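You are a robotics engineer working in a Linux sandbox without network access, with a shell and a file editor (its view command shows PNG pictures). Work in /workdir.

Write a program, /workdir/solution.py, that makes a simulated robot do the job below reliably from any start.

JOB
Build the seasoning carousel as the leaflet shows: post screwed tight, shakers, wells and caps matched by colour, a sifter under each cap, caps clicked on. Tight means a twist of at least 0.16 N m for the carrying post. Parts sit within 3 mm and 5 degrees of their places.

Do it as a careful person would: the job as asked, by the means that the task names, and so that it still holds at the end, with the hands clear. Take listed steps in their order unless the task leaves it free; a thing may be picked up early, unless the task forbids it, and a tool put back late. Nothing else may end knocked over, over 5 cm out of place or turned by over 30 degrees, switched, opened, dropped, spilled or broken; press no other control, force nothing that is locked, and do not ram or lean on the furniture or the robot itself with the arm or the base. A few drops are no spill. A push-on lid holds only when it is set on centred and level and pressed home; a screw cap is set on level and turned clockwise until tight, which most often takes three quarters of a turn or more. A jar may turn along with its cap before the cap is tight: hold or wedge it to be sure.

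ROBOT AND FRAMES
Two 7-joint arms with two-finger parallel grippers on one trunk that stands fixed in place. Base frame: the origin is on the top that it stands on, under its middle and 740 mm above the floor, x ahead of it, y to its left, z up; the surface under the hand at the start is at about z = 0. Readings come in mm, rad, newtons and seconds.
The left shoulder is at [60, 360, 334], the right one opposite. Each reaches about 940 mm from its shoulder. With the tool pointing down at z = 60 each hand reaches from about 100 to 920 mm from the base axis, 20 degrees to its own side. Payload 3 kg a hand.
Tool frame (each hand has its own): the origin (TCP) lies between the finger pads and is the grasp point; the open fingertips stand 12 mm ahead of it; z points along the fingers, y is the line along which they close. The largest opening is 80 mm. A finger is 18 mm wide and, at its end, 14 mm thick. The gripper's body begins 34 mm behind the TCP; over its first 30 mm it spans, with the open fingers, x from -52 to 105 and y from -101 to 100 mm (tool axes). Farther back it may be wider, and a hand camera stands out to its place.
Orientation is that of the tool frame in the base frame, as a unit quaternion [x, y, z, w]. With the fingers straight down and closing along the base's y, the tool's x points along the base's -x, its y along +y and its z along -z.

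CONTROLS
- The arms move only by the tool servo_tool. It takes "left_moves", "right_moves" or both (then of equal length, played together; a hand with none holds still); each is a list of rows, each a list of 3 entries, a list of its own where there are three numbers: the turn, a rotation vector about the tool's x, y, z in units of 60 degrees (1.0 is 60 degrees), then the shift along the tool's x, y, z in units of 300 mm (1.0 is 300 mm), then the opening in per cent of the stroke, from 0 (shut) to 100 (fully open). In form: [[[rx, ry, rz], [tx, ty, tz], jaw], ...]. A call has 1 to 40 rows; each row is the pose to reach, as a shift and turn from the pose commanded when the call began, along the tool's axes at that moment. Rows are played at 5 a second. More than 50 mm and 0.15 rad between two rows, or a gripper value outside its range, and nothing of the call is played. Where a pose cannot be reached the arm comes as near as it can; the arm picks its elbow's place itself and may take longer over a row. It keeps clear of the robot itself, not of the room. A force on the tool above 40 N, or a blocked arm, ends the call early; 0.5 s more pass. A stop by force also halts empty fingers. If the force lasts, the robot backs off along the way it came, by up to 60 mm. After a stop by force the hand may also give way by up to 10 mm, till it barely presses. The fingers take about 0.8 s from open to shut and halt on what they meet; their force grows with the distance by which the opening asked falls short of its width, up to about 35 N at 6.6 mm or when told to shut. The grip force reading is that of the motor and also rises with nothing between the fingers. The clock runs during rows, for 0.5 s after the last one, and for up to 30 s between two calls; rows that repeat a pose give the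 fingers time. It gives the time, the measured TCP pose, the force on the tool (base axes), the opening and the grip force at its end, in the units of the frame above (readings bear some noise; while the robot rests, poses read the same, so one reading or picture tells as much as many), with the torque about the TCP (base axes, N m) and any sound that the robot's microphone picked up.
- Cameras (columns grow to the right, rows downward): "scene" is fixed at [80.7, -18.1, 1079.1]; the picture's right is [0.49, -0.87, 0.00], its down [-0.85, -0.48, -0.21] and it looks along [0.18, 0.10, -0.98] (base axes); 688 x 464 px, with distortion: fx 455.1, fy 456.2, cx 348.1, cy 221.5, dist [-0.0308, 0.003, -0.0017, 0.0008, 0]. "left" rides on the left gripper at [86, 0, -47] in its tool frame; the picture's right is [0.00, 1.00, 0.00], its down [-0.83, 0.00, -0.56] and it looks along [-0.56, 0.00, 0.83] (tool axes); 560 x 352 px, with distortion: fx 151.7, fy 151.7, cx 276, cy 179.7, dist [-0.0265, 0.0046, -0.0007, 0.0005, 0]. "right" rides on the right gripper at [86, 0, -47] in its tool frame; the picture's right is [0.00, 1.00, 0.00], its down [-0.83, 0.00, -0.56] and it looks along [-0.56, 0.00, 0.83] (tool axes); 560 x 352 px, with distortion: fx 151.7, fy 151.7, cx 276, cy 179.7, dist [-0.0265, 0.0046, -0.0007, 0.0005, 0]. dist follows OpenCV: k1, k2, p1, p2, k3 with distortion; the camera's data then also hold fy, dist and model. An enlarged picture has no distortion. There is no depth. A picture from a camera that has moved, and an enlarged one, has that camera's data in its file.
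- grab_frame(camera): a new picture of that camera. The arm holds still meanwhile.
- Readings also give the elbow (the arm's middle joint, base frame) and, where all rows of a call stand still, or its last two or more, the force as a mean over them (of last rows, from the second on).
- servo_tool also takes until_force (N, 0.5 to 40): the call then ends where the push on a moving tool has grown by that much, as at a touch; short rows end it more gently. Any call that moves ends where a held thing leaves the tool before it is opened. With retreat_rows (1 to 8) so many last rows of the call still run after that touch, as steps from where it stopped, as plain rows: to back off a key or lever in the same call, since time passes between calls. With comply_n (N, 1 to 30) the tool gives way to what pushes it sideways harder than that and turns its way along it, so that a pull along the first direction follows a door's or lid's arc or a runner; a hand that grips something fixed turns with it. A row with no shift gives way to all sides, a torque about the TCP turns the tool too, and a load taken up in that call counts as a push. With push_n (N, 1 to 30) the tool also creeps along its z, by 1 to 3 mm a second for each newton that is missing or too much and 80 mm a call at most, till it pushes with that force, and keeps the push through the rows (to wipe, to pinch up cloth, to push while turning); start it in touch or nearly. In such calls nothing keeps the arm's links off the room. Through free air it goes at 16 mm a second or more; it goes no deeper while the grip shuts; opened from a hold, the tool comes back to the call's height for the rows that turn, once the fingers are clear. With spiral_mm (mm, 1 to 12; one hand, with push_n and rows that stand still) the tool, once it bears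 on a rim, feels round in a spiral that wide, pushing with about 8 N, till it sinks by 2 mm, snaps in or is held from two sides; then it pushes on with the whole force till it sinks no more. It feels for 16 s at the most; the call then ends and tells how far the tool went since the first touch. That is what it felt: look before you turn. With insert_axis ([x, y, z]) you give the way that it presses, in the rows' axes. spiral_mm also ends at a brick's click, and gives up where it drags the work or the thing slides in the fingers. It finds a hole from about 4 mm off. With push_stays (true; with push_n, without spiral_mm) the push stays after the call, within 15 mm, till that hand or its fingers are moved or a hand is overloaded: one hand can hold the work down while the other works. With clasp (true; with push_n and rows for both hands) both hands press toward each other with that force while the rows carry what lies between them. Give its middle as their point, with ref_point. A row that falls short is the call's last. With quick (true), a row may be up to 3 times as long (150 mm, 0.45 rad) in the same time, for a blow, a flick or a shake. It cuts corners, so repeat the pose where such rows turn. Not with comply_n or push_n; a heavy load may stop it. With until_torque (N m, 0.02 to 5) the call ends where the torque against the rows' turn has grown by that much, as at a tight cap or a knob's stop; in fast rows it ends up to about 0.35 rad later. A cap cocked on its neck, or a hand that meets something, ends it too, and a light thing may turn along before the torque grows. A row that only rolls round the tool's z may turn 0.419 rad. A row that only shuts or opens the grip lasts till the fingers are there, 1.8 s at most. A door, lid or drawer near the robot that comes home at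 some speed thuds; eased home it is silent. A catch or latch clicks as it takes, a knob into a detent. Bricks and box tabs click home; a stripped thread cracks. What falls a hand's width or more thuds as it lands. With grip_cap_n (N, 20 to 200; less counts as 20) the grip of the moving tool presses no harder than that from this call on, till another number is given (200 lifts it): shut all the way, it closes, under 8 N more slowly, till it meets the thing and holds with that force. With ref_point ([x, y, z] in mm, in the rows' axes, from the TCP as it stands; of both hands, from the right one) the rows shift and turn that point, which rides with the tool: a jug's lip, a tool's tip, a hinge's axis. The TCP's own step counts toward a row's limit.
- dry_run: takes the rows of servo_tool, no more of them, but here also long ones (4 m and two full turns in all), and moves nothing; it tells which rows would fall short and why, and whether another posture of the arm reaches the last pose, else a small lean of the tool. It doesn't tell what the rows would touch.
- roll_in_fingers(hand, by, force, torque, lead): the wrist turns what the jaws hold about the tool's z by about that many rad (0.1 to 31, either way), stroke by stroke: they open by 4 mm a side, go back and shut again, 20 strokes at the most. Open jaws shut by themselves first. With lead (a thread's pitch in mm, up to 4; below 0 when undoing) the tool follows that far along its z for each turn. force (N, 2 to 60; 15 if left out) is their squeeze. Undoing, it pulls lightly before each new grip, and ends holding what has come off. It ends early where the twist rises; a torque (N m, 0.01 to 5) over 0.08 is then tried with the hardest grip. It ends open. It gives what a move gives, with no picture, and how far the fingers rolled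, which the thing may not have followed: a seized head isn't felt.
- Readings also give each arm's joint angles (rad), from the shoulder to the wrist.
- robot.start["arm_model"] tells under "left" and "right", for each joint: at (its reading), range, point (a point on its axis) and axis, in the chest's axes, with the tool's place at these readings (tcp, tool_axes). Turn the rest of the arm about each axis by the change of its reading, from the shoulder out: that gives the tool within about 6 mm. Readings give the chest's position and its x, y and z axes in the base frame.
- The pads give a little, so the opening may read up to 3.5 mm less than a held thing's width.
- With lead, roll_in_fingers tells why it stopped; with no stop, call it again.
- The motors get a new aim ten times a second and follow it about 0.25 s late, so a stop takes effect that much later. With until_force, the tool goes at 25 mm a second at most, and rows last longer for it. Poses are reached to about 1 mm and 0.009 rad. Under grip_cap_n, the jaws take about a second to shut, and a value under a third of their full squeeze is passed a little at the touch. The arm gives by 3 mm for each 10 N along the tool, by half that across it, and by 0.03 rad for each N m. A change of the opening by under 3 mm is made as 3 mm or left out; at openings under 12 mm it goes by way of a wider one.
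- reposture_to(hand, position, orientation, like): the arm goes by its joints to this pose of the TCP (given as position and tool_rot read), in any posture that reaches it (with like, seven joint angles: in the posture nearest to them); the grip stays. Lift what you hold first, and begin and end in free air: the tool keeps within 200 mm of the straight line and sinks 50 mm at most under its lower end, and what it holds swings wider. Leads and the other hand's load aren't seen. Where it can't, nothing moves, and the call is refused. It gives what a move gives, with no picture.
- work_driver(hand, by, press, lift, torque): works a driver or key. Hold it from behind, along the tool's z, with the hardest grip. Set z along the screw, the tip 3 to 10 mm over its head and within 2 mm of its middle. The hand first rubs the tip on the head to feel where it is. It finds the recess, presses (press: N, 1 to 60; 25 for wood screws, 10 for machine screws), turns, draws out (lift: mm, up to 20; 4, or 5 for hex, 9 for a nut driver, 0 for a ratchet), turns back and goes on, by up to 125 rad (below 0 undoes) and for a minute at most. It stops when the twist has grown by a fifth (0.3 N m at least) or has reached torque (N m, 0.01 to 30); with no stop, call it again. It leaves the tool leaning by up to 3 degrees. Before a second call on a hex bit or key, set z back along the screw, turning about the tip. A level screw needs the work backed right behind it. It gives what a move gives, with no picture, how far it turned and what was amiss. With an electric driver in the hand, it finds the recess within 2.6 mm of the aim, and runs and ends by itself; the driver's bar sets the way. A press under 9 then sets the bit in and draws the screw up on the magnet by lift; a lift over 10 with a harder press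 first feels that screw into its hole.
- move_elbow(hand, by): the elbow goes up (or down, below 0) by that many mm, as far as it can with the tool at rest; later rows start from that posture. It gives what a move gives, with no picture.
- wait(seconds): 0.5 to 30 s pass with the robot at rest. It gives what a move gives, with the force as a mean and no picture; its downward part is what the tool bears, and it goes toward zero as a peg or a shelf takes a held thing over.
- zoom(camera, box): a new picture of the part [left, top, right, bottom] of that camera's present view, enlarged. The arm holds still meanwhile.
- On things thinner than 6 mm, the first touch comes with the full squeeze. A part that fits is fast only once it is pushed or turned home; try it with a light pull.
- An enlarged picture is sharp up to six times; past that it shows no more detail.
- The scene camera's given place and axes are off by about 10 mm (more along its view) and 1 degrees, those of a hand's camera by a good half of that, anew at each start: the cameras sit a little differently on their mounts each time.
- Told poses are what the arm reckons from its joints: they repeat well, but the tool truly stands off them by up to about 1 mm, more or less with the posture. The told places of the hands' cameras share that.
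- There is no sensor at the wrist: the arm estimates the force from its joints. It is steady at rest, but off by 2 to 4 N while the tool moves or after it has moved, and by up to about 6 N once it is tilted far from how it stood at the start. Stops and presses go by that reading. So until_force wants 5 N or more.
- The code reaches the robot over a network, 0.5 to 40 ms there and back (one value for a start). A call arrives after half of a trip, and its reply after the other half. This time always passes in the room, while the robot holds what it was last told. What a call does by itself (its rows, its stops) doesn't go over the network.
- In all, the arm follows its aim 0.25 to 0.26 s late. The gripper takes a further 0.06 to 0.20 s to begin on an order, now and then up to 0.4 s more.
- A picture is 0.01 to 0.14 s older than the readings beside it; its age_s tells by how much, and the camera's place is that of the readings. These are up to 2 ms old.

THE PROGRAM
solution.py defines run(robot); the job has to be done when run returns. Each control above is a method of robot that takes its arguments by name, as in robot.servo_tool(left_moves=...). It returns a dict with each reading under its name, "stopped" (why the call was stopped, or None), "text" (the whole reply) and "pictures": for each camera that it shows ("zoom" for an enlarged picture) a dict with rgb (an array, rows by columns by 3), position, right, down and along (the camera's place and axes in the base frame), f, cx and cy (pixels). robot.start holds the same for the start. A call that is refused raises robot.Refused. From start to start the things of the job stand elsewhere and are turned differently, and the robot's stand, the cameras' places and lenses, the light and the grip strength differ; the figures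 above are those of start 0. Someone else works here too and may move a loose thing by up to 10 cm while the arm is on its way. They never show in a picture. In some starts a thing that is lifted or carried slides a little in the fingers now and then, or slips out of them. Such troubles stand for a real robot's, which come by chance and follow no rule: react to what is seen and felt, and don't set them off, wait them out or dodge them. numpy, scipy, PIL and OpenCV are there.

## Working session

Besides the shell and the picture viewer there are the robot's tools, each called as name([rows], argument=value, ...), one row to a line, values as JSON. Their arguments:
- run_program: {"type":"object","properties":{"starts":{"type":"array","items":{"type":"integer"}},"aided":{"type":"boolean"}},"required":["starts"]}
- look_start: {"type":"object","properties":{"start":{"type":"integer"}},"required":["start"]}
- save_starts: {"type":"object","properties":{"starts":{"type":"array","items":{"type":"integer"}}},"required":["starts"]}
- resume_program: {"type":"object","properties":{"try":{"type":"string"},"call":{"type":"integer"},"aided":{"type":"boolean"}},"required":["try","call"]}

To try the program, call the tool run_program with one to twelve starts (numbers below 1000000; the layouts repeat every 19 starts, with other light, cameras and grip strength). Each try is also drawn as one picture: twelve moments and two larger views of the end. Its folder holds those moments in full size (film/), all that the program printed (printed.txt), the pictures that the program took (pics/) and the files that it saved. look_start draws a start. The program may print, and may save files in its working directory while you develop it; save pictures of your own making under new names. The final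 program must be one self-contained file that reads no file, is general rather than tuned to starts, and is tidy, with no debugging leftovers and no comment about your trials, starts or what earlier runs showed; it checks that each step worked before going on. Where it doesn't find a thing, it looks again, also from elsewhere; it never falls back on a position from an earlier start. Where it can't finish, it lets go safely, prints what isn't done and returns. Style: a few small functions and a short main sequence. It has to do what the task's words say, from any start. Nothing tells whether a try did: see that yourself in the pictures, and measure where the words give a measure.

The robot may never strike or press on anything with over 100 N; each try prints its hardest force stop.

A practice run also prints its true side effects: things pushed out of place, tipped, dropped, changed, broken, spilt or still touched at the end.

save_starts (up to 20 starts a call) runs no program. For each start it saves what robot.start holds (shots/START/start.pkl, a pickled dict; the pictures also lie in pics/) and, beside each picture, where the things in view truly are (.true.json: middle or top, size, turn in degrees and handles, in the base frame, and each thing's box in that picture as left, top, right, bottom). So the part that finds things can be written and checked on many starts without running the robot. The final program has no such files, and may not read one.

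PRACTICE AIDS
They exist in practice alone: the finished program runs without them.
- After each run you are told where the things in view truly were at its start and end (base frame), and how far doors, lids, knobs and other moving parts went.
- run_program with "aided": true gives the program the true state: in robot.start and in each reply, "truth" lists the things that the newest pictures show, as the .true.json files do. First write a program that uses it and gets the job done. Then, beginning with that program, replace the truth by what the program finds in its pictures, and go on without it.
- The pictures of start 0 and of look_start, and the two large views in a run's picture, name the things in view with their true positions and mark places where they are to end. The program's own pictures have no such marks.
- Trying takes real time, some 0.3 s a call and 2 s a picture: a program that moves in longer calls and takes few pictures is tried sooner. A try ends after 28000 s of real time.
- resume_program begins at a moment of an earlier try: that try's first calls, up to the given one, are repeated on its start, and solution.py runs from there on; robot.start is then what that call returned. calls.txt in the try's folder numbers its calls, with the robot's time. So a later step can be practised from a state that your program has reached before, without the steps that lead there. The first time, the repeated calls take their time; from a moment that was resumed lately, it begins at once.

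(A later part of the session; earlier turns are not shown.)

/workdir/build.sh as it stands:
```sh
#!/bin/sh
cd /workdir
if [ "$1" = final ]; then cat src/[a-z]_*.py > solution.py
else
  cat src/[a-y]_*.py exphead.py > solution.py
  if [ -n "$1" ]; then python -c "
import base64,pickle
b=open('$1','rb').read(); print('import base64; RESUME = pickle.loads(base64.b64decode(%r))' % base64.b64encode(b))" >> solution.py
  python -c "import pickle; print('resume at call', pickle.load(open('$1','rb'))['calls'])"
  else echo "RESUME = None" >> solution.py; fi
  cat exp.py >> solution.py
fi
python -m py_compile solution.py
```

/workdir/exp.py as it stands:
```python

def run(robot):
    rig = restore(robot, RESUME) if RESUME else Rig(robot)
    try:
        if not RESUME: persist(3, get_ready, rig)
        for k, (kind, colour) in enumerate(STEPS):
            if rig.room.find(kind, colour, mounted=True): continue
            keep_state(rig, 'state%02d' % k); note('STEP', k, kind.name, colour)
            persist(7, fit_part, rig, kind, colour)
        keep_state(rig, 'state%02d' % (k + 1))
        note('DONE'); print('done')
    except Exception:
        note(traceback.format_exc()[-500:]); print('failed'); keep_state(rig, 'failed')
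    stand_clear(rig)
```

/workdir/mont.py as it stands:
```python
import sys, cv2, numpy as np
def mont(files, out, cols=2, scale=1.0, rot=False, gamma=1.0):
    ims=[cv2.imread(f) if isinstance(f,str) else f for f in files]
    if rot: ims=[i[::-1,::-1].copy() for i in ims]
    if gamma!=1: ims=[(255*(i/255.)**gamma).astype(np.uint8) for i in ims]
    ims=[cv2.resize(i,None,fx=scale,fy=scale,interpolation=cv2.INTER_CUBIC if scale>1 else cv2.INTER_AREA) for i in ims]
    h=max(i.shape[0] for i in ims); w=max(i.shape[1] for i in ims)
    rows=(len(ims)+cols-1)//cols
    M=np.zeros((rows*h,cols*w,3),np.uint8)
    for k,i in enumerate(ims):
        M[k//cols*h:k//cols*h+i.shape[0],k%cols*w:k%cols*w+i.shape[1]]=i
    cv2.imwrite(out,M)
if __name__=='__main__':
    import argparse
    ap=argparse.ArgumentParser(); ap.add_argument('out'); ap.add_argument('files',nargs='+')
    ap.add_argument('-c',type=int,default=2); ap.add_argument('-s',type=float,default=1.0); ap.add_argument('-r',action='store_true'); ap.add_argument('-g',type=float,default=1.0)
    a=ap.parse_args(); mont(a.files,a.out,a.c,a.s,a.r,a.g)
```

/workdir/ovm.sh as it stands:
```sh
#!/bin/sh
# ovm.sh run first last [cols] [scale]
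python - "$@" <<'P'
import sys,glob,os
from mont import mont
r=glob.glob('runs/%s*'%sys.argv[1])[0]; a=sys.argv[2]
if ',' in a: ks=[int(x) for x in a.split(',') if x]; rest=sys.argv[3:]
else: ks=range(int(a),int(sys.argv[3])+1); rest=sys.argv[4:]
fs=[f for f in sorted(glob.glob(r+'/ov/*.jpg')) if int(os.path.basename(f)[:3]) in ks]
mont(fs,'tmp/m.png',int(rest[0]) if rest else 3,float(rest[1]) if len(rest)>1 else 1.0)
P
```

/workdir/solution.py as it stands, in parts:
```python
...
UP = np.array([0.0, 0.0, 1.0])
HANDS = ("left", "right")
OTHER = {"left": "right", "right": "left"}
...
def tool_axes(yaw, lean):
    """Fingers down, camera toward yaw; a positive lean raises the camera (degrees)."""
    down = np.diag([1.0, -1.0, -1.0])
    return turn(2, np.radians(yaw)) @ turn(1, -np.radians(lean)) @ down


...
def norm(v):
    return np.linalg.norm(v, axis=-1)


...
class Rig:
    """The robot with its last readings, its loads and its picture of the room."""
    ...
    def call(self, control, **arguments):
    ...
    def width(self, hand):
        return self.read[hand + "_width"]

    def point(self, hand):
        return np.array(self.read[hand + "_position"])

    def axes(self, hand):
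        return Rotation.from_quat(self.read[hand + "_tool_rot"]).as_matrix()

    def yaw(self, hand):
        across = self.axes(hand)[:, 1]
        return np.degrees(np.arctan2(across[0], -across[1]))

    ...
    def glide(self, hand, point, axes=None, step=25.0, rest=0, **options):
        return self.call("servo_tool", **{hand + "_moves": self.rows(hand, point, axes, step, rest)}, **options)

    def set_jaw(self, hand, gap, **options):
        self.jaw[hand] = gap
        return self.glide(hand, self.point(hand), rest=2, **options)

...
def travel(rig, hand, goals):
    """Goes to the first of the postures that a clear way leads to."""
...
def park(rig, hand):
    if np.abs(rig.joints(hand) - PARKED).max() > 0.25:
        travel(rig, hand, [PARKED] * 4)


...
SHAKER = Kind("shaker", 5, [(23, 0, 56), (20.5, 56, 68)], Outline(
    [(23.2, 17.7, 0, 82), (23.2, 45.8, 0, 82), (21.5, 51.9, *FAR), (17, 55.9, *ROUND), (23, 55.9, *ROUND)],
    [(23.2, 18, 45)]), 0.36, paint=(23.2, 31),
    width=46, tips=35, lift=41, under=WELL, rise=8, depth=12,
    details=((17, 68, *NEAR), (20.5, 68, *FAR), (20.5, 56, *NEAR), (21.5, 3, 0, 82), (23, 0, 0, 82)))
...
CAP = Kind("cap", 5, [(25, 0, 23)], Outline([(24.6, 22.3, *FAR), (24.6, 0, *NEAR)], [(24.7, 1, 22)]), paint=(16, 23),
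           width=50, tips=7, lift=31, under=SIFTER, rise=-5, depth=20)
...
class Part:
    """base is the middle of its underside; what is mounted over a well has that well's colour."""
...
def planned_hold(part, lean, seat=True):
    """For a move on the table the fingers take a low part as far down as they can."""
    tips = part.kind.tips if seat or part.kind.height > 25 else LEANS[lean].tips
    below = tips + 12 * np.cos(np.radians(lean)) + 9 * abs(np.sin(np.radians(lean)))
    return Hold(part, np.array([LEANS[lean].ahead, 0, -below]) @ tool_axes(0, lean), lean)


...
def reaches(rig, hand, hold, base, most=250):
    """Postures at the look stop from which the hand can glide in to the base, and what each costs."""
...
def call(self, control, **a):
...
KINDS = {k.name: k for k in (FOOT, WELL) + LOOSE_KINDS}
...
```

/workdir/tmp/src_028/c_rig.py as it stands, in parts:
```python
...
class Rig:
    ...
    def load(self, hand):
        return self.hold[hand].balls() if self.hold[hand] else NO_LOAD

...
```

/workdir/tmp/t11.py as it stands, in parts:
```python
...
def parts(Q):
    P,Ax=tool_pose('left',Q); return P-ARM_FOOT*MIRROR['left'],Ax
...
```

```bash
cd /workdir && for s in 126 129; do ./lg.sh 029_start$s 230; done
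```

```text
== 029_start126
86 STEP 0 bearing
102 SURVEY 18
116 servo_tool right {} [323. -219. 45.7] F [-0.1 1.1 1.] w 18.1 stopped in row 4 (right hand): the held thing left the tool; the commanded pose is now the measured one
118 !! fit_part the bearing is not held
136 SURVEY 18
312 STEP 4 shaker yellow
336 lower [0.7 0.7 -1.6] w 45.1
491 STEP 10 sifter red
515 lower [-0.1 -0.1 2.1] w 38.9
517 hold sifter [0.5 0. -3. 0.] at [366.4 194.9 92.1] q 0.86 #88
553 STEP 12 sifter green
584 hold sifter [-1.6 -0.5 -5. 2.] at [260.2 223. 180.2] q 0.59 #101
585 !! lower the sifter is not held
586 servo_tool right {} [242.9 225.4 140.2] F [-0.1 1.7 0.9] w 2.4 stopped in row 1 (right hand): the held thing left the tool; the commanded pose is now the measured one
587 !! fit_part the sifter is not held
636 SURVEY 5
656 loc green shaker [249.8 210.5 33.] d [7.4 -14.1 0.] q 0.26 #106
660 lower [-1. 0.1 11.9] w 40.0
663 servo_tool right {'push_n': 8, 'spiral_mm': 3, } [250.5 212. 123.9] F [-3.2 1.2 8.8] w 39.7 the right tool went since the first touch: [1.3, 1.1, -0.8]
671 loc green shaker [254.3 208.4 33.1] d [4.5 -2.1 0.1] q 0.24 #110
675 lower [0.2 -0.5 11.1] w 39.7
678 servo_tool right {'push_n': 8, 'spiral_mm': 3, } [250.7 208.7 123.4] F [0.5 0.1 7.2] w 39.7 the right tool went since the first touch: [-3.8, 0.3, -0.7]
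686 loc green shaker [256.3 211.5 33.] d [2. 3.1 0.] q 0.21 #114
690 lower [0.6 0.2 10.8] w 39.7
693 servo_tool right {'push_n': 8, 'spiral_mm': 3, } [259.3 211.8 123.] F [-1.6 4. 7.] w 39.7 the right tool went since the first touch: [2.6, 0.1, -0.1]
698 !! fit_part the sifter does not go into its seat
703 servo_tool right {'until_force': 12.0} [360. 376.1 78.2] F [0.2 2.5 1.6] w 39.7 stopped in row 10 (right hand): TOUCH
703 !! lower the right hand met something
704 !! free_hand the right hand met something
704 !! fit_part the right hand met something
710 servo_tool right {'until_force': 12.0} [360. 376.6 78.2] F [0.1 1.3 2.3] w 39.7 stopped in row 10 (right hand): TOUCH
710 !! lower the right hand met something
711 !! free_hand the right hand met something
711 !! fit_part the right hand met something
718 servo_tool right {'until_force': 12.0} [360.1 376.3 78.1] F [-1. 1.9 3.8] w 39.7 stopped in row 10 (right hand): TOUCH
718 !! lower the right hand met something
719 !! free_hand the right hand met something
719 !! fit_part the right hand met something
723 servo_tool right {'until_force': 12.0} [360. 376.4 78.1] F [0.1 3.3 3.1] w 39.7 stopped in row 10 (right hand): TOUCH
723 !! lower the right hand met something
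724 !! free_hand the right hand met something
724 !! fit_part the right hand met something
730 servo_tool right {'until_force': 12.0} [360.3 376.6 78.1] F [2.1 1.6 2.] w 39.7 stopped in row 11 (right hand): TOUCH
730 !! lower the right hand met something
731 !! free_hand the right hand met something
731 !! fit_part the right hand met something
731 ^^^^^^^^^^^^^^^^^^^^^^^^^^^^^^^^^^^^^^^^^^^^^^^^^^
<run_path>.Lost: the right hand met something
736 servo_tool right {'until_force': 12.0} [360.7 376. 78.4] F [2.3 1.7 1.6] w 39.7 stopped in row 10 (right hand): TOUCH
736 !! lower the right hand met something
737 !! free_hand the right hand met something
743 servo_tool right {'until_force': 12.0} [360.3 376.1 77.9] F [-1.3 0.9 2.4] w 39.7 stopped in row 10 (right hand): TOUCH
743 !! lower the right hand met something
744 !! free_hand the right hand met something
750 servo_tool right {'until_force': 12.0} [360.6 375.6 77.3] F [1. 1.5 2.6] w 39.7 stopped in row 10 (right hand): TOUCH
750 !! lower the right hand met something
751 !! free_hand the right hand met something
== 029_start129
86 STEP 0 bearing
102 SURVEY 18
117 REFUSED reposture_to was refused: it found no way there; nothing moved
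442 STEP 11 sifter black
451 !! locate sifter [144.25 232.84 0.] q 0.06 #78
452 !! fit_part the sifter is not where it was
468 SURVEY 7
519 STEP 12 sifter green
520 PLAN sifter [174. 317. 0.] -> [320. 84. 0.] left 57 cost 10.5 1.4s
571 STEP 13 cap blue
572 !! fit_part the blue cap is out of reach
572 !! fit_part the blue cap is out of reach
572 !! fit_part the blue cap is out of reach
572 !! fit_part the blue cap is out of reach
572 !! fit_part the blue cap is out of reach
572 !! fit_part the blue cap is out of reach
572 !! fit_part the blue cap is out of reach
572 next_move(rig, kind, colour), colour)
<run_path>.Trouble: the blue cap is out of reach
```

View /workdir/runs/029_start125/film.png

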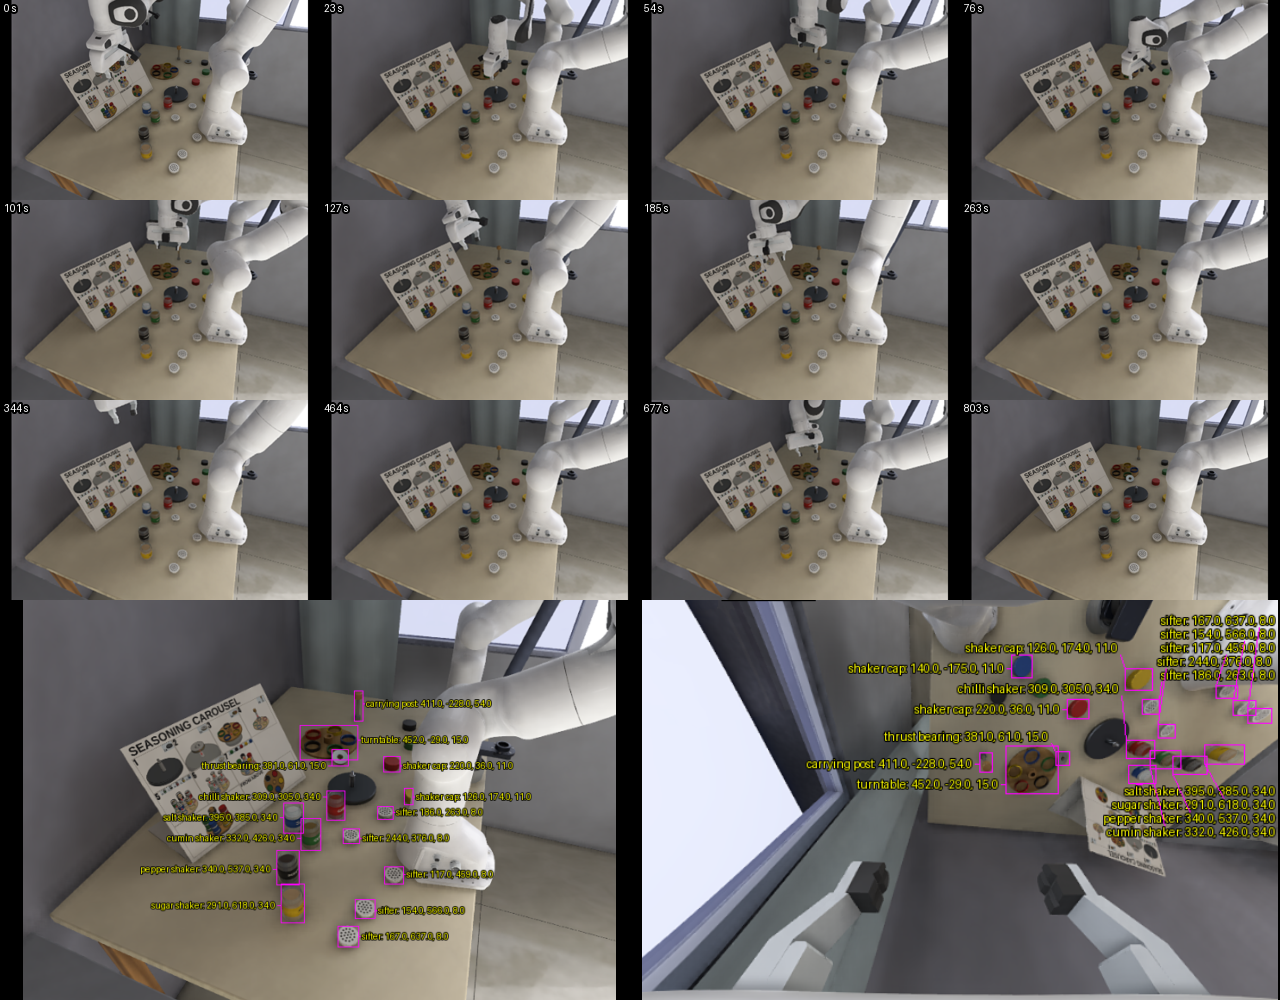

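```bash
cd /workdir && ./lg.sh 029_start126 260 all | sed -n '/STEP 12/,$p' | head -40;  ./ovm.sh 029_start126 96 110 5 0.55; ./lg.sh 029_start126 260 all | sed -n '/STEP 0/,/STEP 1 /p' | cut -c1-200
```

```text
553 STEP 12 sifter green
554 PLAN sifter [360. -305. -0.] -> [242. 226. 93.] right -15 cost 2.7 4.9s
567 loc sifter [360.4 -304.1 0.3] d [0.2 0.7 0.3] q 0.93 #97
570 loc sifter [360.4 -303.9 0.3] d [-0.1 0.2 0.3] q 0.72 #98
574 ref sifter 93 #99
582 loc green shaker [242.4 224.6 33.] d [-0. -1.1 0.] q 0.59 #100
584 hold sifter [-1.6 -0.5 -5. 2.] at [260.2 223. 180.2] q 0.59 #101
585 !! lower the sifter is not held
586 servo_tool right {} [242.9 225.4 140.2] F [-0.1 1.7 0.9] T [-0.24 0.03 0.23] w 2.4 stopped in row 1 (right hand): the held thing left the tool; the commanded pose is now the measured one
587 !! fit_part the sifter is not held
636 SURVEY -424.0 800.0 [482.88 342.94 -0.04 460.] [('blue cap', 176, -173), ('red cap', 126, -8), ('green cap', 218, -35), ('yellow cap', 186, 68), ('black cap', 241, -261)] 61s
640 loc sifter [243.3 224.2 93.] d [1. -0.4 0.] q 0.84 #102
640 PLAN sifter [243. 224. 93.] -> [242. 225. 93.] right 0 cost 2.4 1.9s
644 loc sifter [243. 224.3 93.2] d [-0.3 0.2 0.2] q 0.91 #103
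647 loc sifter [242.9 224.2 93.3] d [-0.1 -0.1 0.3] q 0.82 #104
651 ref sifter 84 #105
656 loc green shaker [249.8 210.5 33.] d [7.4 -14.1 0.] q 0.26 #106
658 hold sifter [0. 0. 0. 0.] at [242.4 224.6 187.8] q 0.84 #107
660 lower [-1. 0.1 11.9] w 40.0
662 hold sifter [0. 0. 0. 0.] at [248.9 210.6 104.9] q 0.85 #108
663 servo_tool right {'push_n': 8, 'spiral_mm': 3, } [250.5 212. 123.9] F [-3.2 1.2 8.8] T [-0.3 0.18 -0.02] w 39.7 the right tool went since the first touch: [1.3, 1.1, -0.8]
666 hold sifter [0. 0. 0. 0.] at [250.7 211.7 104.] q 0.82 #109
671 loc green shaker [254.3 208.4 33.1] d [4.5 -2.1 0.1] q 0.24 #110
673 hold sifter [0. 0. 0. 0.] at [242. 224.7 187.4] q 0.83 #111
675 lower [0.2 -0.5 11.1] w 39.7
677 hold sifter [0. 0. 0. 0.] at [254.5 207.9 104.1] q 0.82 #112
678 servo_tool right {'push_n': 8, 'spiral_mm': 3, } [250.7 208.7 123.4] F [0.5 0.1 7.2] T [-0.36 -0.08 0.] w 39.7 the right tool went since the first touch: [-3.8, 0.3, -0.7]
681 hold sifter [0. 0. 0. 0.] at [250.5 209.2 103.6] q 0.63 #113
686 loc green shaker [256.3 211.5 33.] d [2. 3.1 0.] q 0.21 #114
688 hold sifter [0. 0. 0. 0.] at [242.1 224.5 188.] q 0.81 #115
690 lower [0.6 0.2 10.8] w 39.7
692 hold sifter [0. 0. 0. 0.] at [256.9 211.6 103.8] q 0.80 #116
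693 servo_tool right {'push_n': 8, 'spiral_mm': 3, } [259.3 211.8 123.] F [-1.6 4. 7.] T [-0.34 -0.02 0.] w 39.7 the right tool went since the first touch: [2.6, 0.1, -0.1]
696 hold sifter [0. 0. 0. 0.] at [259.1 211.6 103.1] q 0.80 #117
698 !! fit_part the sifter does not go into its seat
702 hold sifter [0. 0. 0. 0.] at [359.7 376.1 94.7] q 0.78 #118
703 servo_tool right {'until_force': 12.0} [360. 376.1 78.2] F [0.2 2.5 1.6] T [-0.34 -0.04 0.09] w 39.7 stopped in row 10 (right hand): TOUCH
703 !! lower the right hand met something
704 !! free_hand the right hand met something
704 !! fit_part the right hand met something
86 STEP 0 bearing
102 SURVEY -424.0 800.0 [483. 345.94 -0.04 460.] [('turntable', 392, -28), ('yellow cap', 187, 69), ('green cap', 218, -34), ('red cap', 126, -8), ('sifter', 223, 313), ('blue cap', 176, -173), ('sift
102 PLAN bearing [323. -219. 0.] -> [300. 190. 23.] right -15 cost 2.4 24.4s
108 loc bearing [323.7 -218.2 0.3] d [0.7 0.8 0.3] q 0.92 #1
111 loc bearing [324. -218.4 0.4] d [0.3 -0.2 0.4] q 0.95 #2
115 ref bearing 107 #3
116 servo_tool right {} [323. -219. 45.7] F [-0.1 1.1 1.] T [-0.2 0.08 0.01] w 18.1 stopped in row 4 (right hand): the held thing left the tool; the commanded pose is now the measured one
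118 !! fit_part the bearing is not held
136 SURVEY -424.0 800.0 [483. 345.94 -0.04 460.] [('turntable', 392, -28), ('red cap', 126, -8), ('yellow cap', 187, 68), ('green cap', 218, -35), ('blue cap', 176, -173), ('sifter', 223, 313), ('bear
136 PLAN bearing [324. -220. 0.] -> [300. 190. 23.] right -15 cost 2.4 8.7s
142 loc bearing [324. -218.4 0.3] d [0. 1.6 0.3] q 0.92 #4
145 loc bearing [323.8 -218.4 0.4] d [-0.2 0. 0.4] q 0.95 #5
149 ref bearing 113 #6
155 loc foot [300.9 190.3 -0.1] d [0.6 0.7 -0.1] q 0.51 #7
157 hold bearing [0. 0. 0. 0.] at [319.7 186.5 157.3] q 0.86 #8
159 lower [-0. 0. -0.4] w 49.7
161 hold bearing [0. 0. 0. 0.] at [300.9 190.3 22.6] q 0.59 #9
166 loc bearing [301.4 190.3 16.2] d [0.5 -0.1 0.2] q 0.82 #10
166 STEP 1 turntable
```

View /workdir/tmp/m.png

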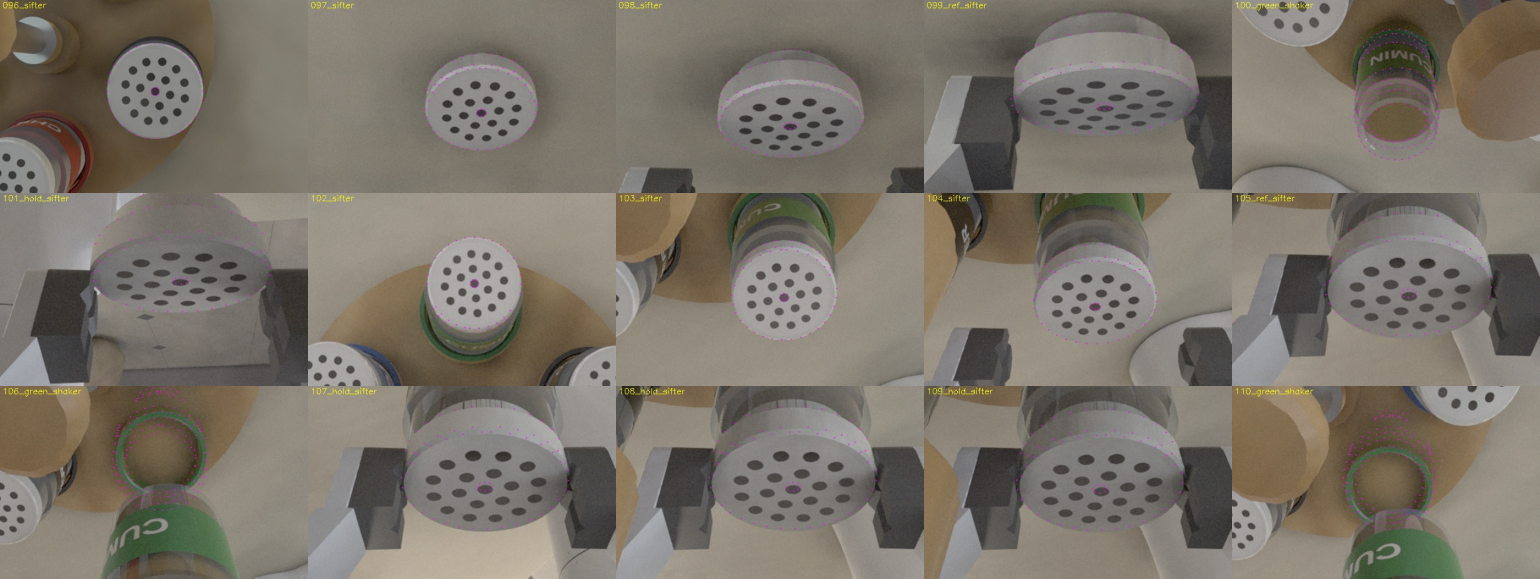

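```bash
cd /workdir && for s in 127 128 130 131 132; do ./lg.sh 029_start$s 200; done; ./lg.sh 027 200
```

```text
== 029_start127
87 STEP 0 bearing
103 SURVEY 18
111 !! locate bearing [300.85 -637.48 0.] q 0.06 #2
112 !! fit_part the bearing is not where it was
129 SURVEY 18
613 STEP 12 sifter green
630 REFUSED reposture_to was refused: it found no way there; nothing moved
631 REFUSED reposture_to was refused: it found no way there; nothing moved
631 !! fit_part no clear way for the left arm
632 REFUSED reposture_to was refused: it found no way there; nothing moved
633 REFUSED reposture_to was refused: it found no way there; nothing moved
794 STEP 17 cap green
824 DONE
== 029_start128
84 STEP 0 bearing
100 SURVEY 18
130 STEP 1 turntable
159 PLAN sifter [151. 282. 0.] -> [400. 584. 0.] left 57 cost 11.3 1.0s
195 !! locate turntable [392.7 -125.73 0.] q 0.15 #19
196 !! fit_part the turntable is not where it was
211 SURVEY 17
229 lower [0.5 -0.5 28.3] w 32.9
232 servo_tool right {'push_n': 8, 'spiral_mm': 3, } [300. 90.7 48.1] F [0.5 -0.9 -2.6] w 32.9 the right tool went since the first touch: [0.1, -0.3, -28.5] | stopped in row 3 (right hand): it sank and be
239 STEP 2 post
259 lower [0.6 1.5 11.3] w 31.4
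263 hold post [1.1 0. -5.5 -1.] at [300.6 89.2 55.3] q 0.71 #32
669 STEP 16 cap black
695 lower [-0. 0.5 9.5] w 49.1
696 servo_tool right {'push_n': 8, 'spiral_mm': 3, } [292. 158.5 110.6] F [-2.2 1.6 6.7] w 49.1 the right tool went since the first touch: [0.6, -0.2, -0.9]
703 STEP 17 cap green
735 DONE
== 029_start130
85 STEP 0 bearing
101 SURVEY 18
447 STEP 9 sifter yellow
470 hold sifter [-0.5 0. -4.5 0.] at [357.8 109.7 173.3] q 0.83 #82
479 STEP 10 sifter red
497 REFUSED reposture_to was refused: it found no way there; nothing moved
499 REFUSED reposture_to was refused: it found no way there; nothing moved
499 !! fit_part no clear way for the left arm
567 STEP 12 sifter green
583 servo_tool right {} [519.4 -184.5 97.3] F [0. 0.2 -0.1] w 0.9 stopped in row 5 (right hand): the held thing left the tool; the commanded pose is now the measured one
584 !! fit_part the sifter is not held
601 SURVEY 6
763 STEP 17 cap green
796 DONE
== 029_start131
85 STEP 0 bearing
102 SURVEY 18
240 STEP 3 shaker blue
254 !! locate blue shaker [392.02 162.55 0.] q 0.05 #32
255 !! fit_part the blue shaker is not where it was
270 SURVEY 15
774 STEP 17 cap green
805 DONE
== 029_start132
86 STEP 0 bearing
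103 SURVEY 18
514 STEP 10 sifter red
515 PLAN sifter [139. 448. 0.] -> [320. -16. 0.] left 57 cost 11.6 0.7s
632 STEP 13 cap blue
656 lower [0.1 0.6 11.1] w 49.3
657 servo_tool right {'push_n': 8, 'spiral_mm': 3, } [244.2 152.6 110.4] F [-3.4 -1.8 8.9] w 49.0 the right tool went since the first touch: [0.8, 0.9, -0.4]
696 STEP 15 cap red
717 lower [0.7 -0. 10.2] w 48.6
718 servo_tool right {'push_n': 8, 'spiral_mm': 3, } [368. 194.1 109.3] F [0.3 -0.9 8.9] w 48.6 the right tool went since the first touch: [0.2, 0.8, -0.9]
757 STEP 17 cap green
791 DONE
== 027_start1
86 STEP 0 bearing
102 SURVEY 18
130 STEP 1 turntable
190 !! locate turntable [380.52 -424.94 0.] q 0.04 #19
191 !! fit_part the turntable is not where it was
209 SURVEY 17
360 STEP 6 shaker black
384 hold black shaker [-0. -0.5 -2.9 -4.] at [315.9 -129.1 143.4] q 0.52 #59 TRUE (0.3 0.4 -0.3) tilt 0
749 STEP 17 cap green
764 hold green cap [-0. 0. -4.5 0.] at [113.1 -461.4 -4.3] q 0.78 #139 TRUE (85.1 -234.2 89.2) tilt 0
771 hold green cap [-0. 0. -4.5 0.] at [382.3 -0.1 67.2] q 0.80 #140 TRUE (42.4 205.0 18.3) tilt 0
773 lower [0.2 -0.1 -4.2] w 48.8
821 DONE
== 027_start10
86 STEP 0 bearing
103 SURVEY 18
130 STEP 1 turntable
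154 PLAN sifter [160. 296. 0.] -> [340. -180. 0.] right 57 cost 11.0 1.0s
162 !! locate sifter [161.87 297.38 0.] q 0.05 #14
163 !! fit_part the sifter is not where it was
180 SURVEY 17
191 hold sifter [0.9 -1. 4.6 -5.] at [146.1 211.5 4.4] q 0.35 #17 TRUE (0.3 -0.2 0.6) tilt 0
227 hold turntable [0. 0. 0. 0.] at [298.8 190.4 25.2] q 0.33 #24 TRUE (-0.4 -0.2 -0.2) tilt 0
389 STEP 7 shaker green
394 !! fit_part no clear way for the right arm
420 hold green shaker [3.2 0. -3.2 -7.] at [250.6 240.3 30.] q 0.57 #67 TRUE (0.6 0.1 -0.2) tilt 0
425 STEP 8 sifter blue
426 PLAN sifter [181. 379. 0.] -> [340. 0. 0.] left 57 cost 10.8 0.9s
443 hold sifter [-0. 0. -2.5 0.] at [182.5 379.6 -2.7] q 0.91 #71 TRUE (-0.6 -0.2 0.7) tilt 0
517 STEP 10 sifter red
518 PLAN sifter [141. 452. 0.] -> [340. 0. 0.] left 57 cost 10.9 1.3s
532 hold sifter [-0. 0. -3. 0.] at [142.9 451.8 -2.6] q 0.89 #90 TRUE (-0.2 -0.2 0.1) tilt 0
571 lower [1.7 0.5 -0.8] w 39.2
643 STEP 13 cap blue
666 lower [-0.1 -0.5 9.1] w 49.0
669 servo_tool left {'push_n': 8, 'spiral_mm': 3, } [239.6 157.9 110.9] F [-0.7 -0.2 4.8] w 49.0 the left tool went since the first touch: [-0.7, 0.9, -1.5]
799 STEP 17 cap green
821 REFUSED reposture_to was refused: it found no way there; nothing moved
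848 DONE
== 027_start5
86 STEP 0 bearing
103 SURVEY 18
303 STEP 6 shaker black
326 hold black shaker [0. 0. 0. 0.] at [322.5 252.4 32.7] q 0.32 #53 TRUE (1.6 0.7 0.3) tilt 0
331 STEP 7 shaker green
361 hold green shaker [-0.5 0. -9. 0.] at [247.7 229.9 24.] q 0.35 #60 TRUE (-0.5 -0.5 0.0) tilt 0
395 STEP 9 sifter yellow
416 hold sifter [-0. -0.5 2. 0.] at [351.5 103.4 180.1] q 0.81 #73 TRUE (-0.6 -0.5 0.4) tilt 0
456 STEP 11 sifter black
457 PLAN sifter [128. 449. 0.] -> [340. -4. 0.] left 57 cost 11.6 0.7s
476 hold sifter [1. 0. -3. 0.] at [297.2 -46.6 58.] q 0.86 #86 TRUE (1.3 0.5 0.5) tilt 0
493 !! locate sifter [341.06 -4.13 -0.] q 0.03 #89
494 !! fit_part the sifter is not where it was
512 SURVEY 7
540 STEP 12 sifter green
565 hold sifter [0. 0. 0. 0.] at [247.2 228.3 93.5] q 0.27 #102 TRUE (-0.6 0.4 0.0) tilt 0
715 STEP 17 cap green
756 DONE
== 027_start6
87 STEP 0 bearing
103 SURVEY 18
130 STEP 1 turntable
166 hold sifter [-1. -0.5 -3. 0.] at [112.6 55.7 -2.2] q 0.92 #15 TRUE (-0.3 0.1 -0.3) tilt 0
171 hold sifter [-1.8 -0.5 -4. 1.] at [272.6 -113.1 68.8] q 0.85 #16 TRUE (-0.1 -0.1 -0.2) tilt 0
268 STEP 4 shaker yellow
282 !! locate yellow shaker [372.05 472.44 0.] q 0.05 #40
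283 !! fit_part the yellow shaker is not where it was
300 SURVEY 14
486 STEP 10 sifter red
487 PLAN sifter [170. 321. 0.] -> [400. -128. 0.] right 57 cost 10.9 1.1s
499 hold sifter [3.1 0. -4.5 -2.] at [169.9 322.6 -4.4] q 0.82 #85 TRUE (1.8 0.1 0.4) tilt 0
507 hold sifter [2.8 0. -6. -1.] at [455.1 -150.1 55.] q 0.74 #86 TRUE (2.1 -0.4 0.5) tilt 1
771 STEP 17 cap green
797 hold green cap [-0. 0. -2.5 2.] at [226.1 112.4 181.7] q 0.87 #146 TRUE (58.0 -76.5 -94.8) tilt 0
799 lower [-0.6 0.5 -2.5] w 48.8
813 DONE
```

```bash
cd /workdir && python - <<'P'
import pickle
s=pickle.load(open('shots/2/start.pkl','rb')); print(s.keys())
import json; t=json.load(open('shots/2/pics/'+[f for f in __import__('os').listdir('shots/2/pics') if f.endswith('true.json')][0])); print(str(t)[:900])
L=pickle.load(open('tmp/layouts.pkl','rb')); print(type(L), L[2]['room'], L[2]['parts'][:3])
P
./lg.sh 029_start130 200 all | sed -n '/STEP 12/,/STEP 13/p' | cut -c1-260
```

```text
dict_keys(['stopped', 'text', 'time_s', 'left_position', 'left_tool_rot', 'left_ft_force', 'left_ft_torque', 'left_width', 'left_gripper_force', 'left_joint angles', 'left_elbow', 'right_position', 'right_tool_rot', 'right_ft_force', 'right_ft_torque', 'right_width', 'right_gripper_force', 'right_joint angles', 'right_elbow', 'chest position', 'chest axes', 'head pan, tilt', 'pictures', 'arm_model'])
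{'time_s': 0.0, 'things': [{'name': 'thrust bearing', 'centre': [334.0, -642.0, 5.0], 'size': [52.0, 52.0, 9.0], 'yaw': -118.0, 'tilt': 0, 'foot_top_z': [0.0, 9.0], 'box': [432, 141, 448, 155]}, {'name': 'turntable', 'centre': [414.0, -427.0, 15.0], 'size': [196.0, 196.0, 30.0], 'yaw': -72.0, 'tilt': 0, 'foot_top_z': [0.0, 30.0], 'box': [347, 132, 405, 181]}, {'name': 'salt shaker', 'centre': [421.0, 18.0, 34.0], 'size': [46.0, 46.0, 68.0], 'yaw': -83.0, 'tilt': 0, 'foot_top_z': [0.0, 68.0], 'box': [242, 195, 262, 217]}, {'name': 'sifter', 'centre': [174.0, -93.0, 8.0], 'size': [41.0, 41.0, 15.0], 'yaw': -81.0, 'tilt': 0, 'foot_top_z': [0.0, 15.0], 'box': [314, 252, 327, 266]}, {'name': 'sugar shaker', 'centre': [298.0, 237.0, 34.0], 'size': [46.0, 46.0, 68.0], 'yaw': -62.0, 'tilt': 0, 'foot_top_z': [0.0, 68.0], 'box': [184, 263, 209, 285]}, {'name': 'sifter', 'centre': [215.0, -27.0, 8.
<class 'dict'> (np.float64(-820.0), np.float64(404.0), (np.float64(501.13992400151994), np.float64(-68.01139962000507), np.float64(-0.01999999999999935), 460.0)) [('foot', array([ 301.20393331, -210.60348583,    0.        ]), '', True), ('turntable', array([ 414., -428.,    0.]), '', False), ('cap', array([ 197., -384.,    0.]), 'red', False)]
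567 STEP 12 sifter green
568 PLAN sifter [520. -185. 0.] -> [242. 226. 93.] right 0 cost 1.8 3.2s
574 loc sifter [519.9 -184.1 -0.1] d [-0.1 0.6 -0.1] q 0.91 #104
577 loc sifter [520.1 -184.2 0.2] d [0.2 -0.1 0.2] q 0.91 #105
581 ref sifter 89 #106
583 servo_tool right {} [519.4 -184.5 97.3] F [0. 0.2 -0.1] T [0.08 -0.12 -0.02] w 0.9 stopped in row 5 (right hand): the held thing left the tool; the commanded pose is now the measured one
584 !! fit_part the sifter is not held
601 SURVEY -424.0 804.0 [507.44 371.63 -0.22 460.] [('green cap', 177, -67), ('red cap', 184, 42), ('yellow cap', 280, -123), ('blue cap', 142, -196), ('black cap', 230, -242), ('sifter', 525, -193)] 20s
601 PLAN sifter [525. -193. 0.] -> [242. 226. 93.] right 0 cost 1.7 2.4s
605 loc sifter [527.7 -191.1 0.] d [2.7 1.9 0.] q 0.93 #107
608 loc sifter [527.7 -191.3 0.3] d [-0. -0.2 0.3] q 0.91 #108
612 ref sifter 86 #109
618 loc green shaker [240.7 224.7 33.1] d [-1. -1.2 0.1] q 0.69 #110
620 hold sifter [0. 0. 0. 0.] at [242.8 225.6 187.8] q 0.80 #111
622 lower [-0.8 0.5 0.1] w 39.4
624 hold sifter [0. 0. 0. 0.] at [239.8 225.3 93.1] q 0.77 #112
629 loc sifter [240.4 224.8 93.2] d [0.3 0.4 0.2] q 0.88 #113
629 STEP 13 cap blue
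```

```bash
cd /workdir && sed -i 's/cat exp.py >> solution.py/cat ${EXP:-exp.py} >> solution.py/' build.sh && python - <<'P'
import pickle
L=pickle.load(open('tmp/layouts.pkl','rb'))
lay={n:dict(room=(float(l['room'][0]),float(l['room'][1]),tuple(map(float,l['room'][2]))),parts=[(k,[float(x) for x in b],c,m) for k,b,c,m in l['parts']]) for n,l in L.items()}
open('explay.py','w').write('LAYOUTS=%r\n'%lay+'''
def things(r):
    T=r.get('truth'); return (T.get('things',T) if isinstance(T,dict) else T) or []
def by_truth(robot):
    rig=Rig(robot); T=things(robot.start); pts=np.array([t['centre'][:2] for t in T])
    n=min(LAYOUTS,key=lambda n:sum(min(norm(np.array([p[1][:2] for p in LAYOUTS[n]['parts']])-q)) for q in pts)); L=LAYOUTS[n]; room=rig.room
    room.right,room.left,room.leaflet=L['room']; room.parts=[Part(KINDS[k],np.array(b),c,m) for k,b,c,m in L['parts']]; room.clutter=0.; room.surveyed=True
    return rig
def true_of(rig,hand,part,near=None):
    T=[t for t in things(rig.call('grab_frame',camera=hand)) if part.kind.name in t['name'].split()[-1]]
    near=part.base if near is None else near
    return min(T,key=lambda t:norm(np.array(t['centre'][:2])-near[:2]))
''')
P
cat > exp_slip_body.py <<'P'
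def run(robot):
    rig=by_truth(robot); room=rig.room; out=[]
    for kind,N in ((CAP,14),(SHAKER,8)):
        best=None
        for part in sorted([p for p in room.parts if p.kind is kind],key=lambda p:norm(p.base-[330,0,0]))[:3]:
            hold=planned_hold(part,0,False)
            for hand in HANDS:
                q,c=reaches(rig,hand,hold,part.base)
                if len(q) and (not best or c.min()<best[0]): best=c.min(),hand,hold,q[np.argsort(c)[:3]]
        if not best: continue
        _,hand,hold,q=best; part=hold.part; park(rig,OTHER[hand]); travel(rig,hand,q); axes=tool_axes(rig.yaw(hand),0)
        part.base=np.r_[true_of(rig,hand,part)['centre'][:2],0]
        for k in range(N):
            grip=part.base-axes@hold.base; rig.jaw[hand]=kind.width+14
            rig.glide(hand,grip+30*UP,axes,15.); rig.glide(hand,grip,axes,5.,until_force=12); rig.set_jaw(hand,0); t0=rig.read['time_s']; z0=rig.point(hand)[2]; lost=None
            for d,step in (([0,0,30],8.),([0,0,100],15.),([40,0,130],5.),([0,0,130],5.),([0,0,90],5.),([0,0,25],15.)):
                r=rig.glide(hand,grip+d,axes,step)
                if rig.width(hand)<kind.width-6 or r['stopped']: lost='LOST t %.1f lift %.0f'%(r['time_s']-t0,rig.point(hand)[2]-z0); break
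            if lost:
                rig.set_jaw(hand,80); rig.glide(hand,grip+110*UP,axes); t=true_of(rig,hand,part)
                out.append('%s#%d %s moved %s z %s tilt %s'%(kind.name,k,lost,(np.array(t['centre'][:2])-part.base[:2]).round(),t['centre'][2],t['tilt']))
                if t['tilt']>3 or t['centre'][2]>kind.height/2+3: room.parts.remove(part); break
                part.base=np.r_[t['centre'][:2],0]; continue
            rig.glide(hand,grip-4*UP,axes,2.,until_force=6); dz=rig.point(hand)[2]-z0
            if dz>1.2: out.append('%s#%d slid %.1f'%(kind.name,k,dz))
            rig.set_jaw(hand,kind.width+14); rig.glide(hand,grip+30*UP,axes,10.)
        rig.set_jaw(hand,80); rig.glide(hand,grip+130*UP,axes)
    print('; '.join(out) or 'nothing')
P
cat explay.py exp_slip_body.py > exp_slip.py; EXP=exp_slip.py ./build.sh
```

```text
(no output)
```

run_program(starts=[125,126,130,2], aided=true)

```text
start 125: the program ran to its end; ended at 406 s after 229 calls; force stops 0; side effects: none; picture: runs/030_start125/film.png
truly, at the start (base frame, mm): thrust bearing middle [333.0, -211.0, 5.0], turned -78.0 degrees; turntable middle [452.0, -29.0, 15.0], turned -69.0 degrees; salt shaker middle [395.0, 385.0, 34.0], turned -89.0 degrees; sifter middle [186.0, 263.0, 8.0], turned -80.0 degrees; sugar shaker middle [291.0, 618.0, 34.0], turned -78.0 degrees; sifter middle [244.0, 376.0, 8.0], turned -79.0 degrees; chilli shaker middle [309.0, 305.0, 34.0], turned -97.0 degrees; sifter middle [117.0, 459.0, 8.0], turned -99.0 degrees; pepper shaker middle [340.0, 537.0, 34.0], turned -103.0 degrees; sifter middle [154.0, 566.0, 8.0], turned -110.0 degrees; cumin shaker middle [332.0, 426.0, 34.0], turned -86.0 degrees; sifter middle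 [167.0, 637.0, 8.0], turned -89.0 degrees; carrying post middle [411.0, -228.0, 54.0], turned -102.0 degrees; shaker cap middle [126.0, 174.0, 11.0], turned -94.0 degrees; shaker cap middle [220.0, 36.0, 11.0], turned -53.0 degrees; shaker cap middle [214.0, -224.0, 11.0], turned -87.0 degrees
truly, at the end (base frame, mm): thrust bearing middle [333.0, -211.0, 5.0], turned -78.0 degrees; turntable middle [452.0, -29.0, 15.0], turned -69.0 degrees; salt shaker middle [395.0, 385.0, 34.0], turned -89.0 degrees; sifter middle [186.0, 263.0, 8.0], turned -80.0 degrees; sugar shaker middle [291.0, 618.0, 34.0], turned -78.0 degrees; sifter middle [273.0, 452.0, 8.0], turned -146.0 degrees; chilli shaker middle [218.0, 323.0, 23.0], turned -106.0 degrees; sifter middle [117.0, 459.0, 8.0], turned -99.0 degrees; pepper shaker middle [340.0, 537.0, 34.0], turned -103.0 degrees; sifter middle [154.0, 566.0, 8.0], turned -110.0 degrees; cumin shaker middle [332.0, 426.0, 34.0], turned -86.0 degrees; sifter middle [167.0, 637.0, 8.0], turned -89.0 degrees; carrying post middle [411.0, -228.0, 54.0], turned -102.0 degrees; shaker cap middle [77.0, -94.0, 11.0], turned -104.0 degrees; shaker cap middle [126.0, 174.0, 11.0], turned -94.0 degrees; shaker cap middle [220.0, 36.0, 11.0], turned -53.0 degrees
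cap#0 LOST t 0.7 lift 0 moved [-63.  79.] z 11.0 tilt 0; shaker#3 LOST t 9.2 lift 102 moved [-91.  18.] z 23.0 tilt 90

start 126: the program ran to its end; ended at 471 s after 258 calls; force stops 0; side effects: none; picture: runs/030_start126/film.png
truly, at the start (base frame, mm): thrust bearing middle [323.0, -219.0, 5.0], turned -62.0 degrees; turntable middle [391.0, -28.0, 15.0], turned -65.0 degrees; salt shaker middle [405.0, 420.0, 34.0], turned -88.0 degrees; sifter middle [148.0, 252.0, 8.0], turned -102.0 degrees; sugar shaker middle [317.0, 624.0, 34.0], turned -86.0 degrees; sifter middle [224.0, 313.0, 8.0], turned -117.0 degrees; chilli shaker middle [401.0, 315.0, 34.0], turned -76.0 degrees; sifter middle [300.0, 444.0, 8.0], turned -74.0 degrees; pepper shaker middle [360.0, 515.0, 34.0], turned -91.0 degrees; cumin shaker middle [314.0, 344.0, 34.0], turned -71.0 degrees; carrying post middle [458.0, -194.0, 54.0], turned -75.0 degrees; shaker cap middle [175.0, -173.0, 11.0], turned -87.0 degrees; shaker cap middle [186.0, 68.0, 11.0], turned -63.0 degrees; shaker cap middle [125.0, -8.0, 11.0], turned -89.0 degrees; shaker cap middle [240.0, -261.0, 11.0], turned -76.0 degrees; shaker cap middle [217.0, -35.0, 11.0], turned -73.0 degrees
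truly, at the end (base frame, mm): thrust bearing middle [323.0, -219.0, 5.0], turned -62.0 degrees; turntable middle [391.0, -28.0, 15.0], turned -65.0 degrees; salt shaker middle [405.0, 420.0, 34.0], turned -88.0 degrees; sifter middle [148.0, 252.0, 8.0], turned -102.0 degrees; sugar shaker middle [317.0, 624.0, 34.0], turned -86.0 degrees; sifter middle [224.0, 313.0, 8.0], turned -117.0 degrees; chilli shaker middle [401.0, 315.0, 34.0], turned -76.0 degrees; sifter middle [300.0, 444.0, 8.0], turned -74.0 degrees; pepper shaker middle [360.0, 515.0, 34.0], turned -91.0 degrees; sifter middle [133.0, 516.0, 8.0], turned -70.0 degrees; cumin shaker middle [315.0, 345.0, 34.0], turned -71.0 degrees; sifter middle [227.0, 536.0, 8.0], turned -98.0 degrees; carrying post middle [458.0, -194.0, 54.0], turned -75.0 degrees; shaker cap middle [175.0, -173.0, 11.0], turned -87.0 degrees; shaker cap middle [186.0, 68.0, 11.0], turned -63.0 degrees; shaker cap middle [125.0, -8.0, 11.0], turned -89.0 degrees
cap#11 LOST t 10.4 lift 89 moved [-63. -19.] z 11.0 tilt 180

start 130: the program ran to its end; ended at 481 s after 268 calls; force stops 0; side effects: none; picture: runs/030_start130/film.png
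truly, at the start (base frame, mm): thrust bearing middle [328.0, -225.0, 5.0], turned -100.0 degrees; turntable middle [435.0, -26.0, 15.0], turned -69.0 degrees; salt shaker middle [346.0, 479.0, 34.0], turned -82.0 degrees; sifter middle [143.0, 228.0, 8.0], turned -112.0 degrees; sugar shaker middle [387.0, 575.0, 34.0], turned -105.0 degrees; sifter middle [231.0, 305.0, 8.0], turned -111.0 degrees; chilli shaker middle [390.0, 327.0, 34.0], turned -69.0 degrees; sifter middle [169.0, 465.0, 8.0], turned -80.0 degrees; pepper shaker middle [312.0, 579.0, 34.0], turned -105.0 degrees; sifter middle [276.0, 481.0, 8.0], turned -73.0 degrees; cumin shaker middle [293.0, 384.0, 34.0], turned -115.0 degrees; sifter middle [142.0, 625.0, 8.0], turned -105.0 degrees; carrying post middle [419.0, -239.0, 54.0], turned -107.0 degrees; shaker cap middle [144.0, -195.0, 11.0], turned -95.0 degrees; shaker cap middle [182.0, 155.0, 11.0], turned -77.0 degrees; shaker cap middle [186.0, 42.0, 11.0], turned -73.0 degrees
truly, at the end (base frame, mm): thrust bearing middle [328.0, -225.0, 5.0], turned -100.0 degrees; turntable middle [435.0, -26.0, 15.0], turned -69.0 degrees; salt shaker middle [346.0, 479.0, 34.0], turned -82.0 degrees; sifter middle [143.0, 228.0, 8.0], turned -112.0 degrees; sugar shaker middle [387.0, 575.0, 34.0], turned -105.0 degrees; sifter middle [231.0, 305.0, 8.0], turned -111.0 degrees; chilli shaker middle [390.0, 328.0, 34.0], turned -66.0 degrees; sifter middle [169.0, 465.0, 8.0], turned -80.0 degrees; pepper shaker middle [312.0, 579.0, 34.0], turned -105.0 degrees; sifter middle [276.0, 481.0, 8.0], turned -73.0 degrees; cumin shaker middle [293.0, 384.0, 34.0], turned -115.0 degrees; sifter middle [142.0, 625.0, 8.0], turned -105.0 degrees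; carrying post middle [419.0, -239.0, 54.0], turned -107.0 degrees; shaker cap middle [144.0, -195.0, 11.0], turned -95.0 degrees; shaker cap middle [185.0, 141.0, 11.0], turned -86.0 degrees; shaker cap middle [186.0, 42.0, 11.0], turned -73.0 degrees
cap#0 LOST t 1.3 lift 30 moved [3. 4.] z 11.0 tilt 0; cap#5 LOST t 1.5 lift 31 moved [-3. -4.] z 11.0 tilt 0; cap#8 LOST t 12.0 lift 26 moved [-3. -7.] z 11.0 tilt 0; cap#11 LOST t 11.9 lift 25 moved [ 6. -7.] z 11.0 tilt 0

start 2: the program ran to its end; ended at 175 s after 98 calls; force stops 0; side effects: none; picture: runs/030_start2/film.png
truly, at the start (base frame, mm): thrust bearing middle [334.0, -642.0, 5.0], turned -118.0 degrees; turntable middle [414.0, -427.0, 15.0], turned -72.0 degrees; salt shaker middle [421.0, 18.0, 34.0], turned -83.0 degrees; sifter middle [174.0, -93.0, 8.0], turned -81.0 degrees; sugar shaker middle [298.0, 237.0, 34.0], turned -62.0 degrees; sifter middle [215.0, -27.0, 8.0], turned -62.0 degrees; chilli shaker middle [411.0, -159.0, 34.0], turned -86.0 degrees; sifter middle [290.0, -62.0, 8.0], turned -94.0 degrees; pepper shaker middle [401.0, 117.0, 34.0], turned -76.0 degrees; sifter middle [226.0, 71.0, 8.0], turned -66.0 degrees; cumin shaker middle [340.0, 35.0, 34.0], turned -112.0 degrees; sifter middle [110.0, 213.0, 8.0], turned -63.0 degrees; carrying post middle [431.0, -642.0, 54.0], turned -120.0 degrees; shaker cap middle [141.0, -593.0, 11.0], turned -104.0 degrees; shaker cap middle [134.0, -230.0, 11.0], turned -82.0 degrees; shaker cap middle [198.0, -384.0, 11.0], turned -128.0 degrees
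truly, at the end (base frame, mm): thrust bearing middle [334.0, -642.0, 5.0], turned -118.0 degrees; turntable middle [414.0, -427.0, 15.0], turned -72.0 degrees; salt shaker middle [424.0, 14.0, 34.0], turned -82.0 degrees; sifter middle [174.0, -93.0, 8.0], turned -81.0 degrees; sugar shaker middle [298.0, 237.0, 34.0], turned -62.0 degrees; sifter middle [215.0, -27.0, 8.0], turned -62.0 degrees; chilli shaker middle [411.0, -159.0, 34.0], turned -86.0 degrees; sifter middle [290.0, -62.0, 8.0], turned -94.0 degrees; pepper shaker middle [448.0, 219.0, 23.0], turned -15.0 degrees; sifter middle [226.0, 71.0, 8.0], turned -66.0 degrees; cumin shaker middle [328.0, 105.0, 34.0], turned -112.0 degrees; sifter middle [110.0, 213.0, 8.0], turned -63.0 degrees; carrying post middle [431.0, -642.0, 54.0], turned -120.0 degrees; shaker cap middle [141.0, -593.0, 11.0], turned -104.0 degrees; shaker cap middle [134.0, -230.0, 11.0], turned -82.0 degrees; shaker cap middle [198.0, -384.0, 11.0], turned -128.0 degrees
shaker#2 LOST t 4.6 lift 119 moved [ 20. -99.] z 34.0 tilt 0; shaker#5 LOST t 1.8 lift 30 moved [ 3. -4.] z 34.0 tilt 0
```

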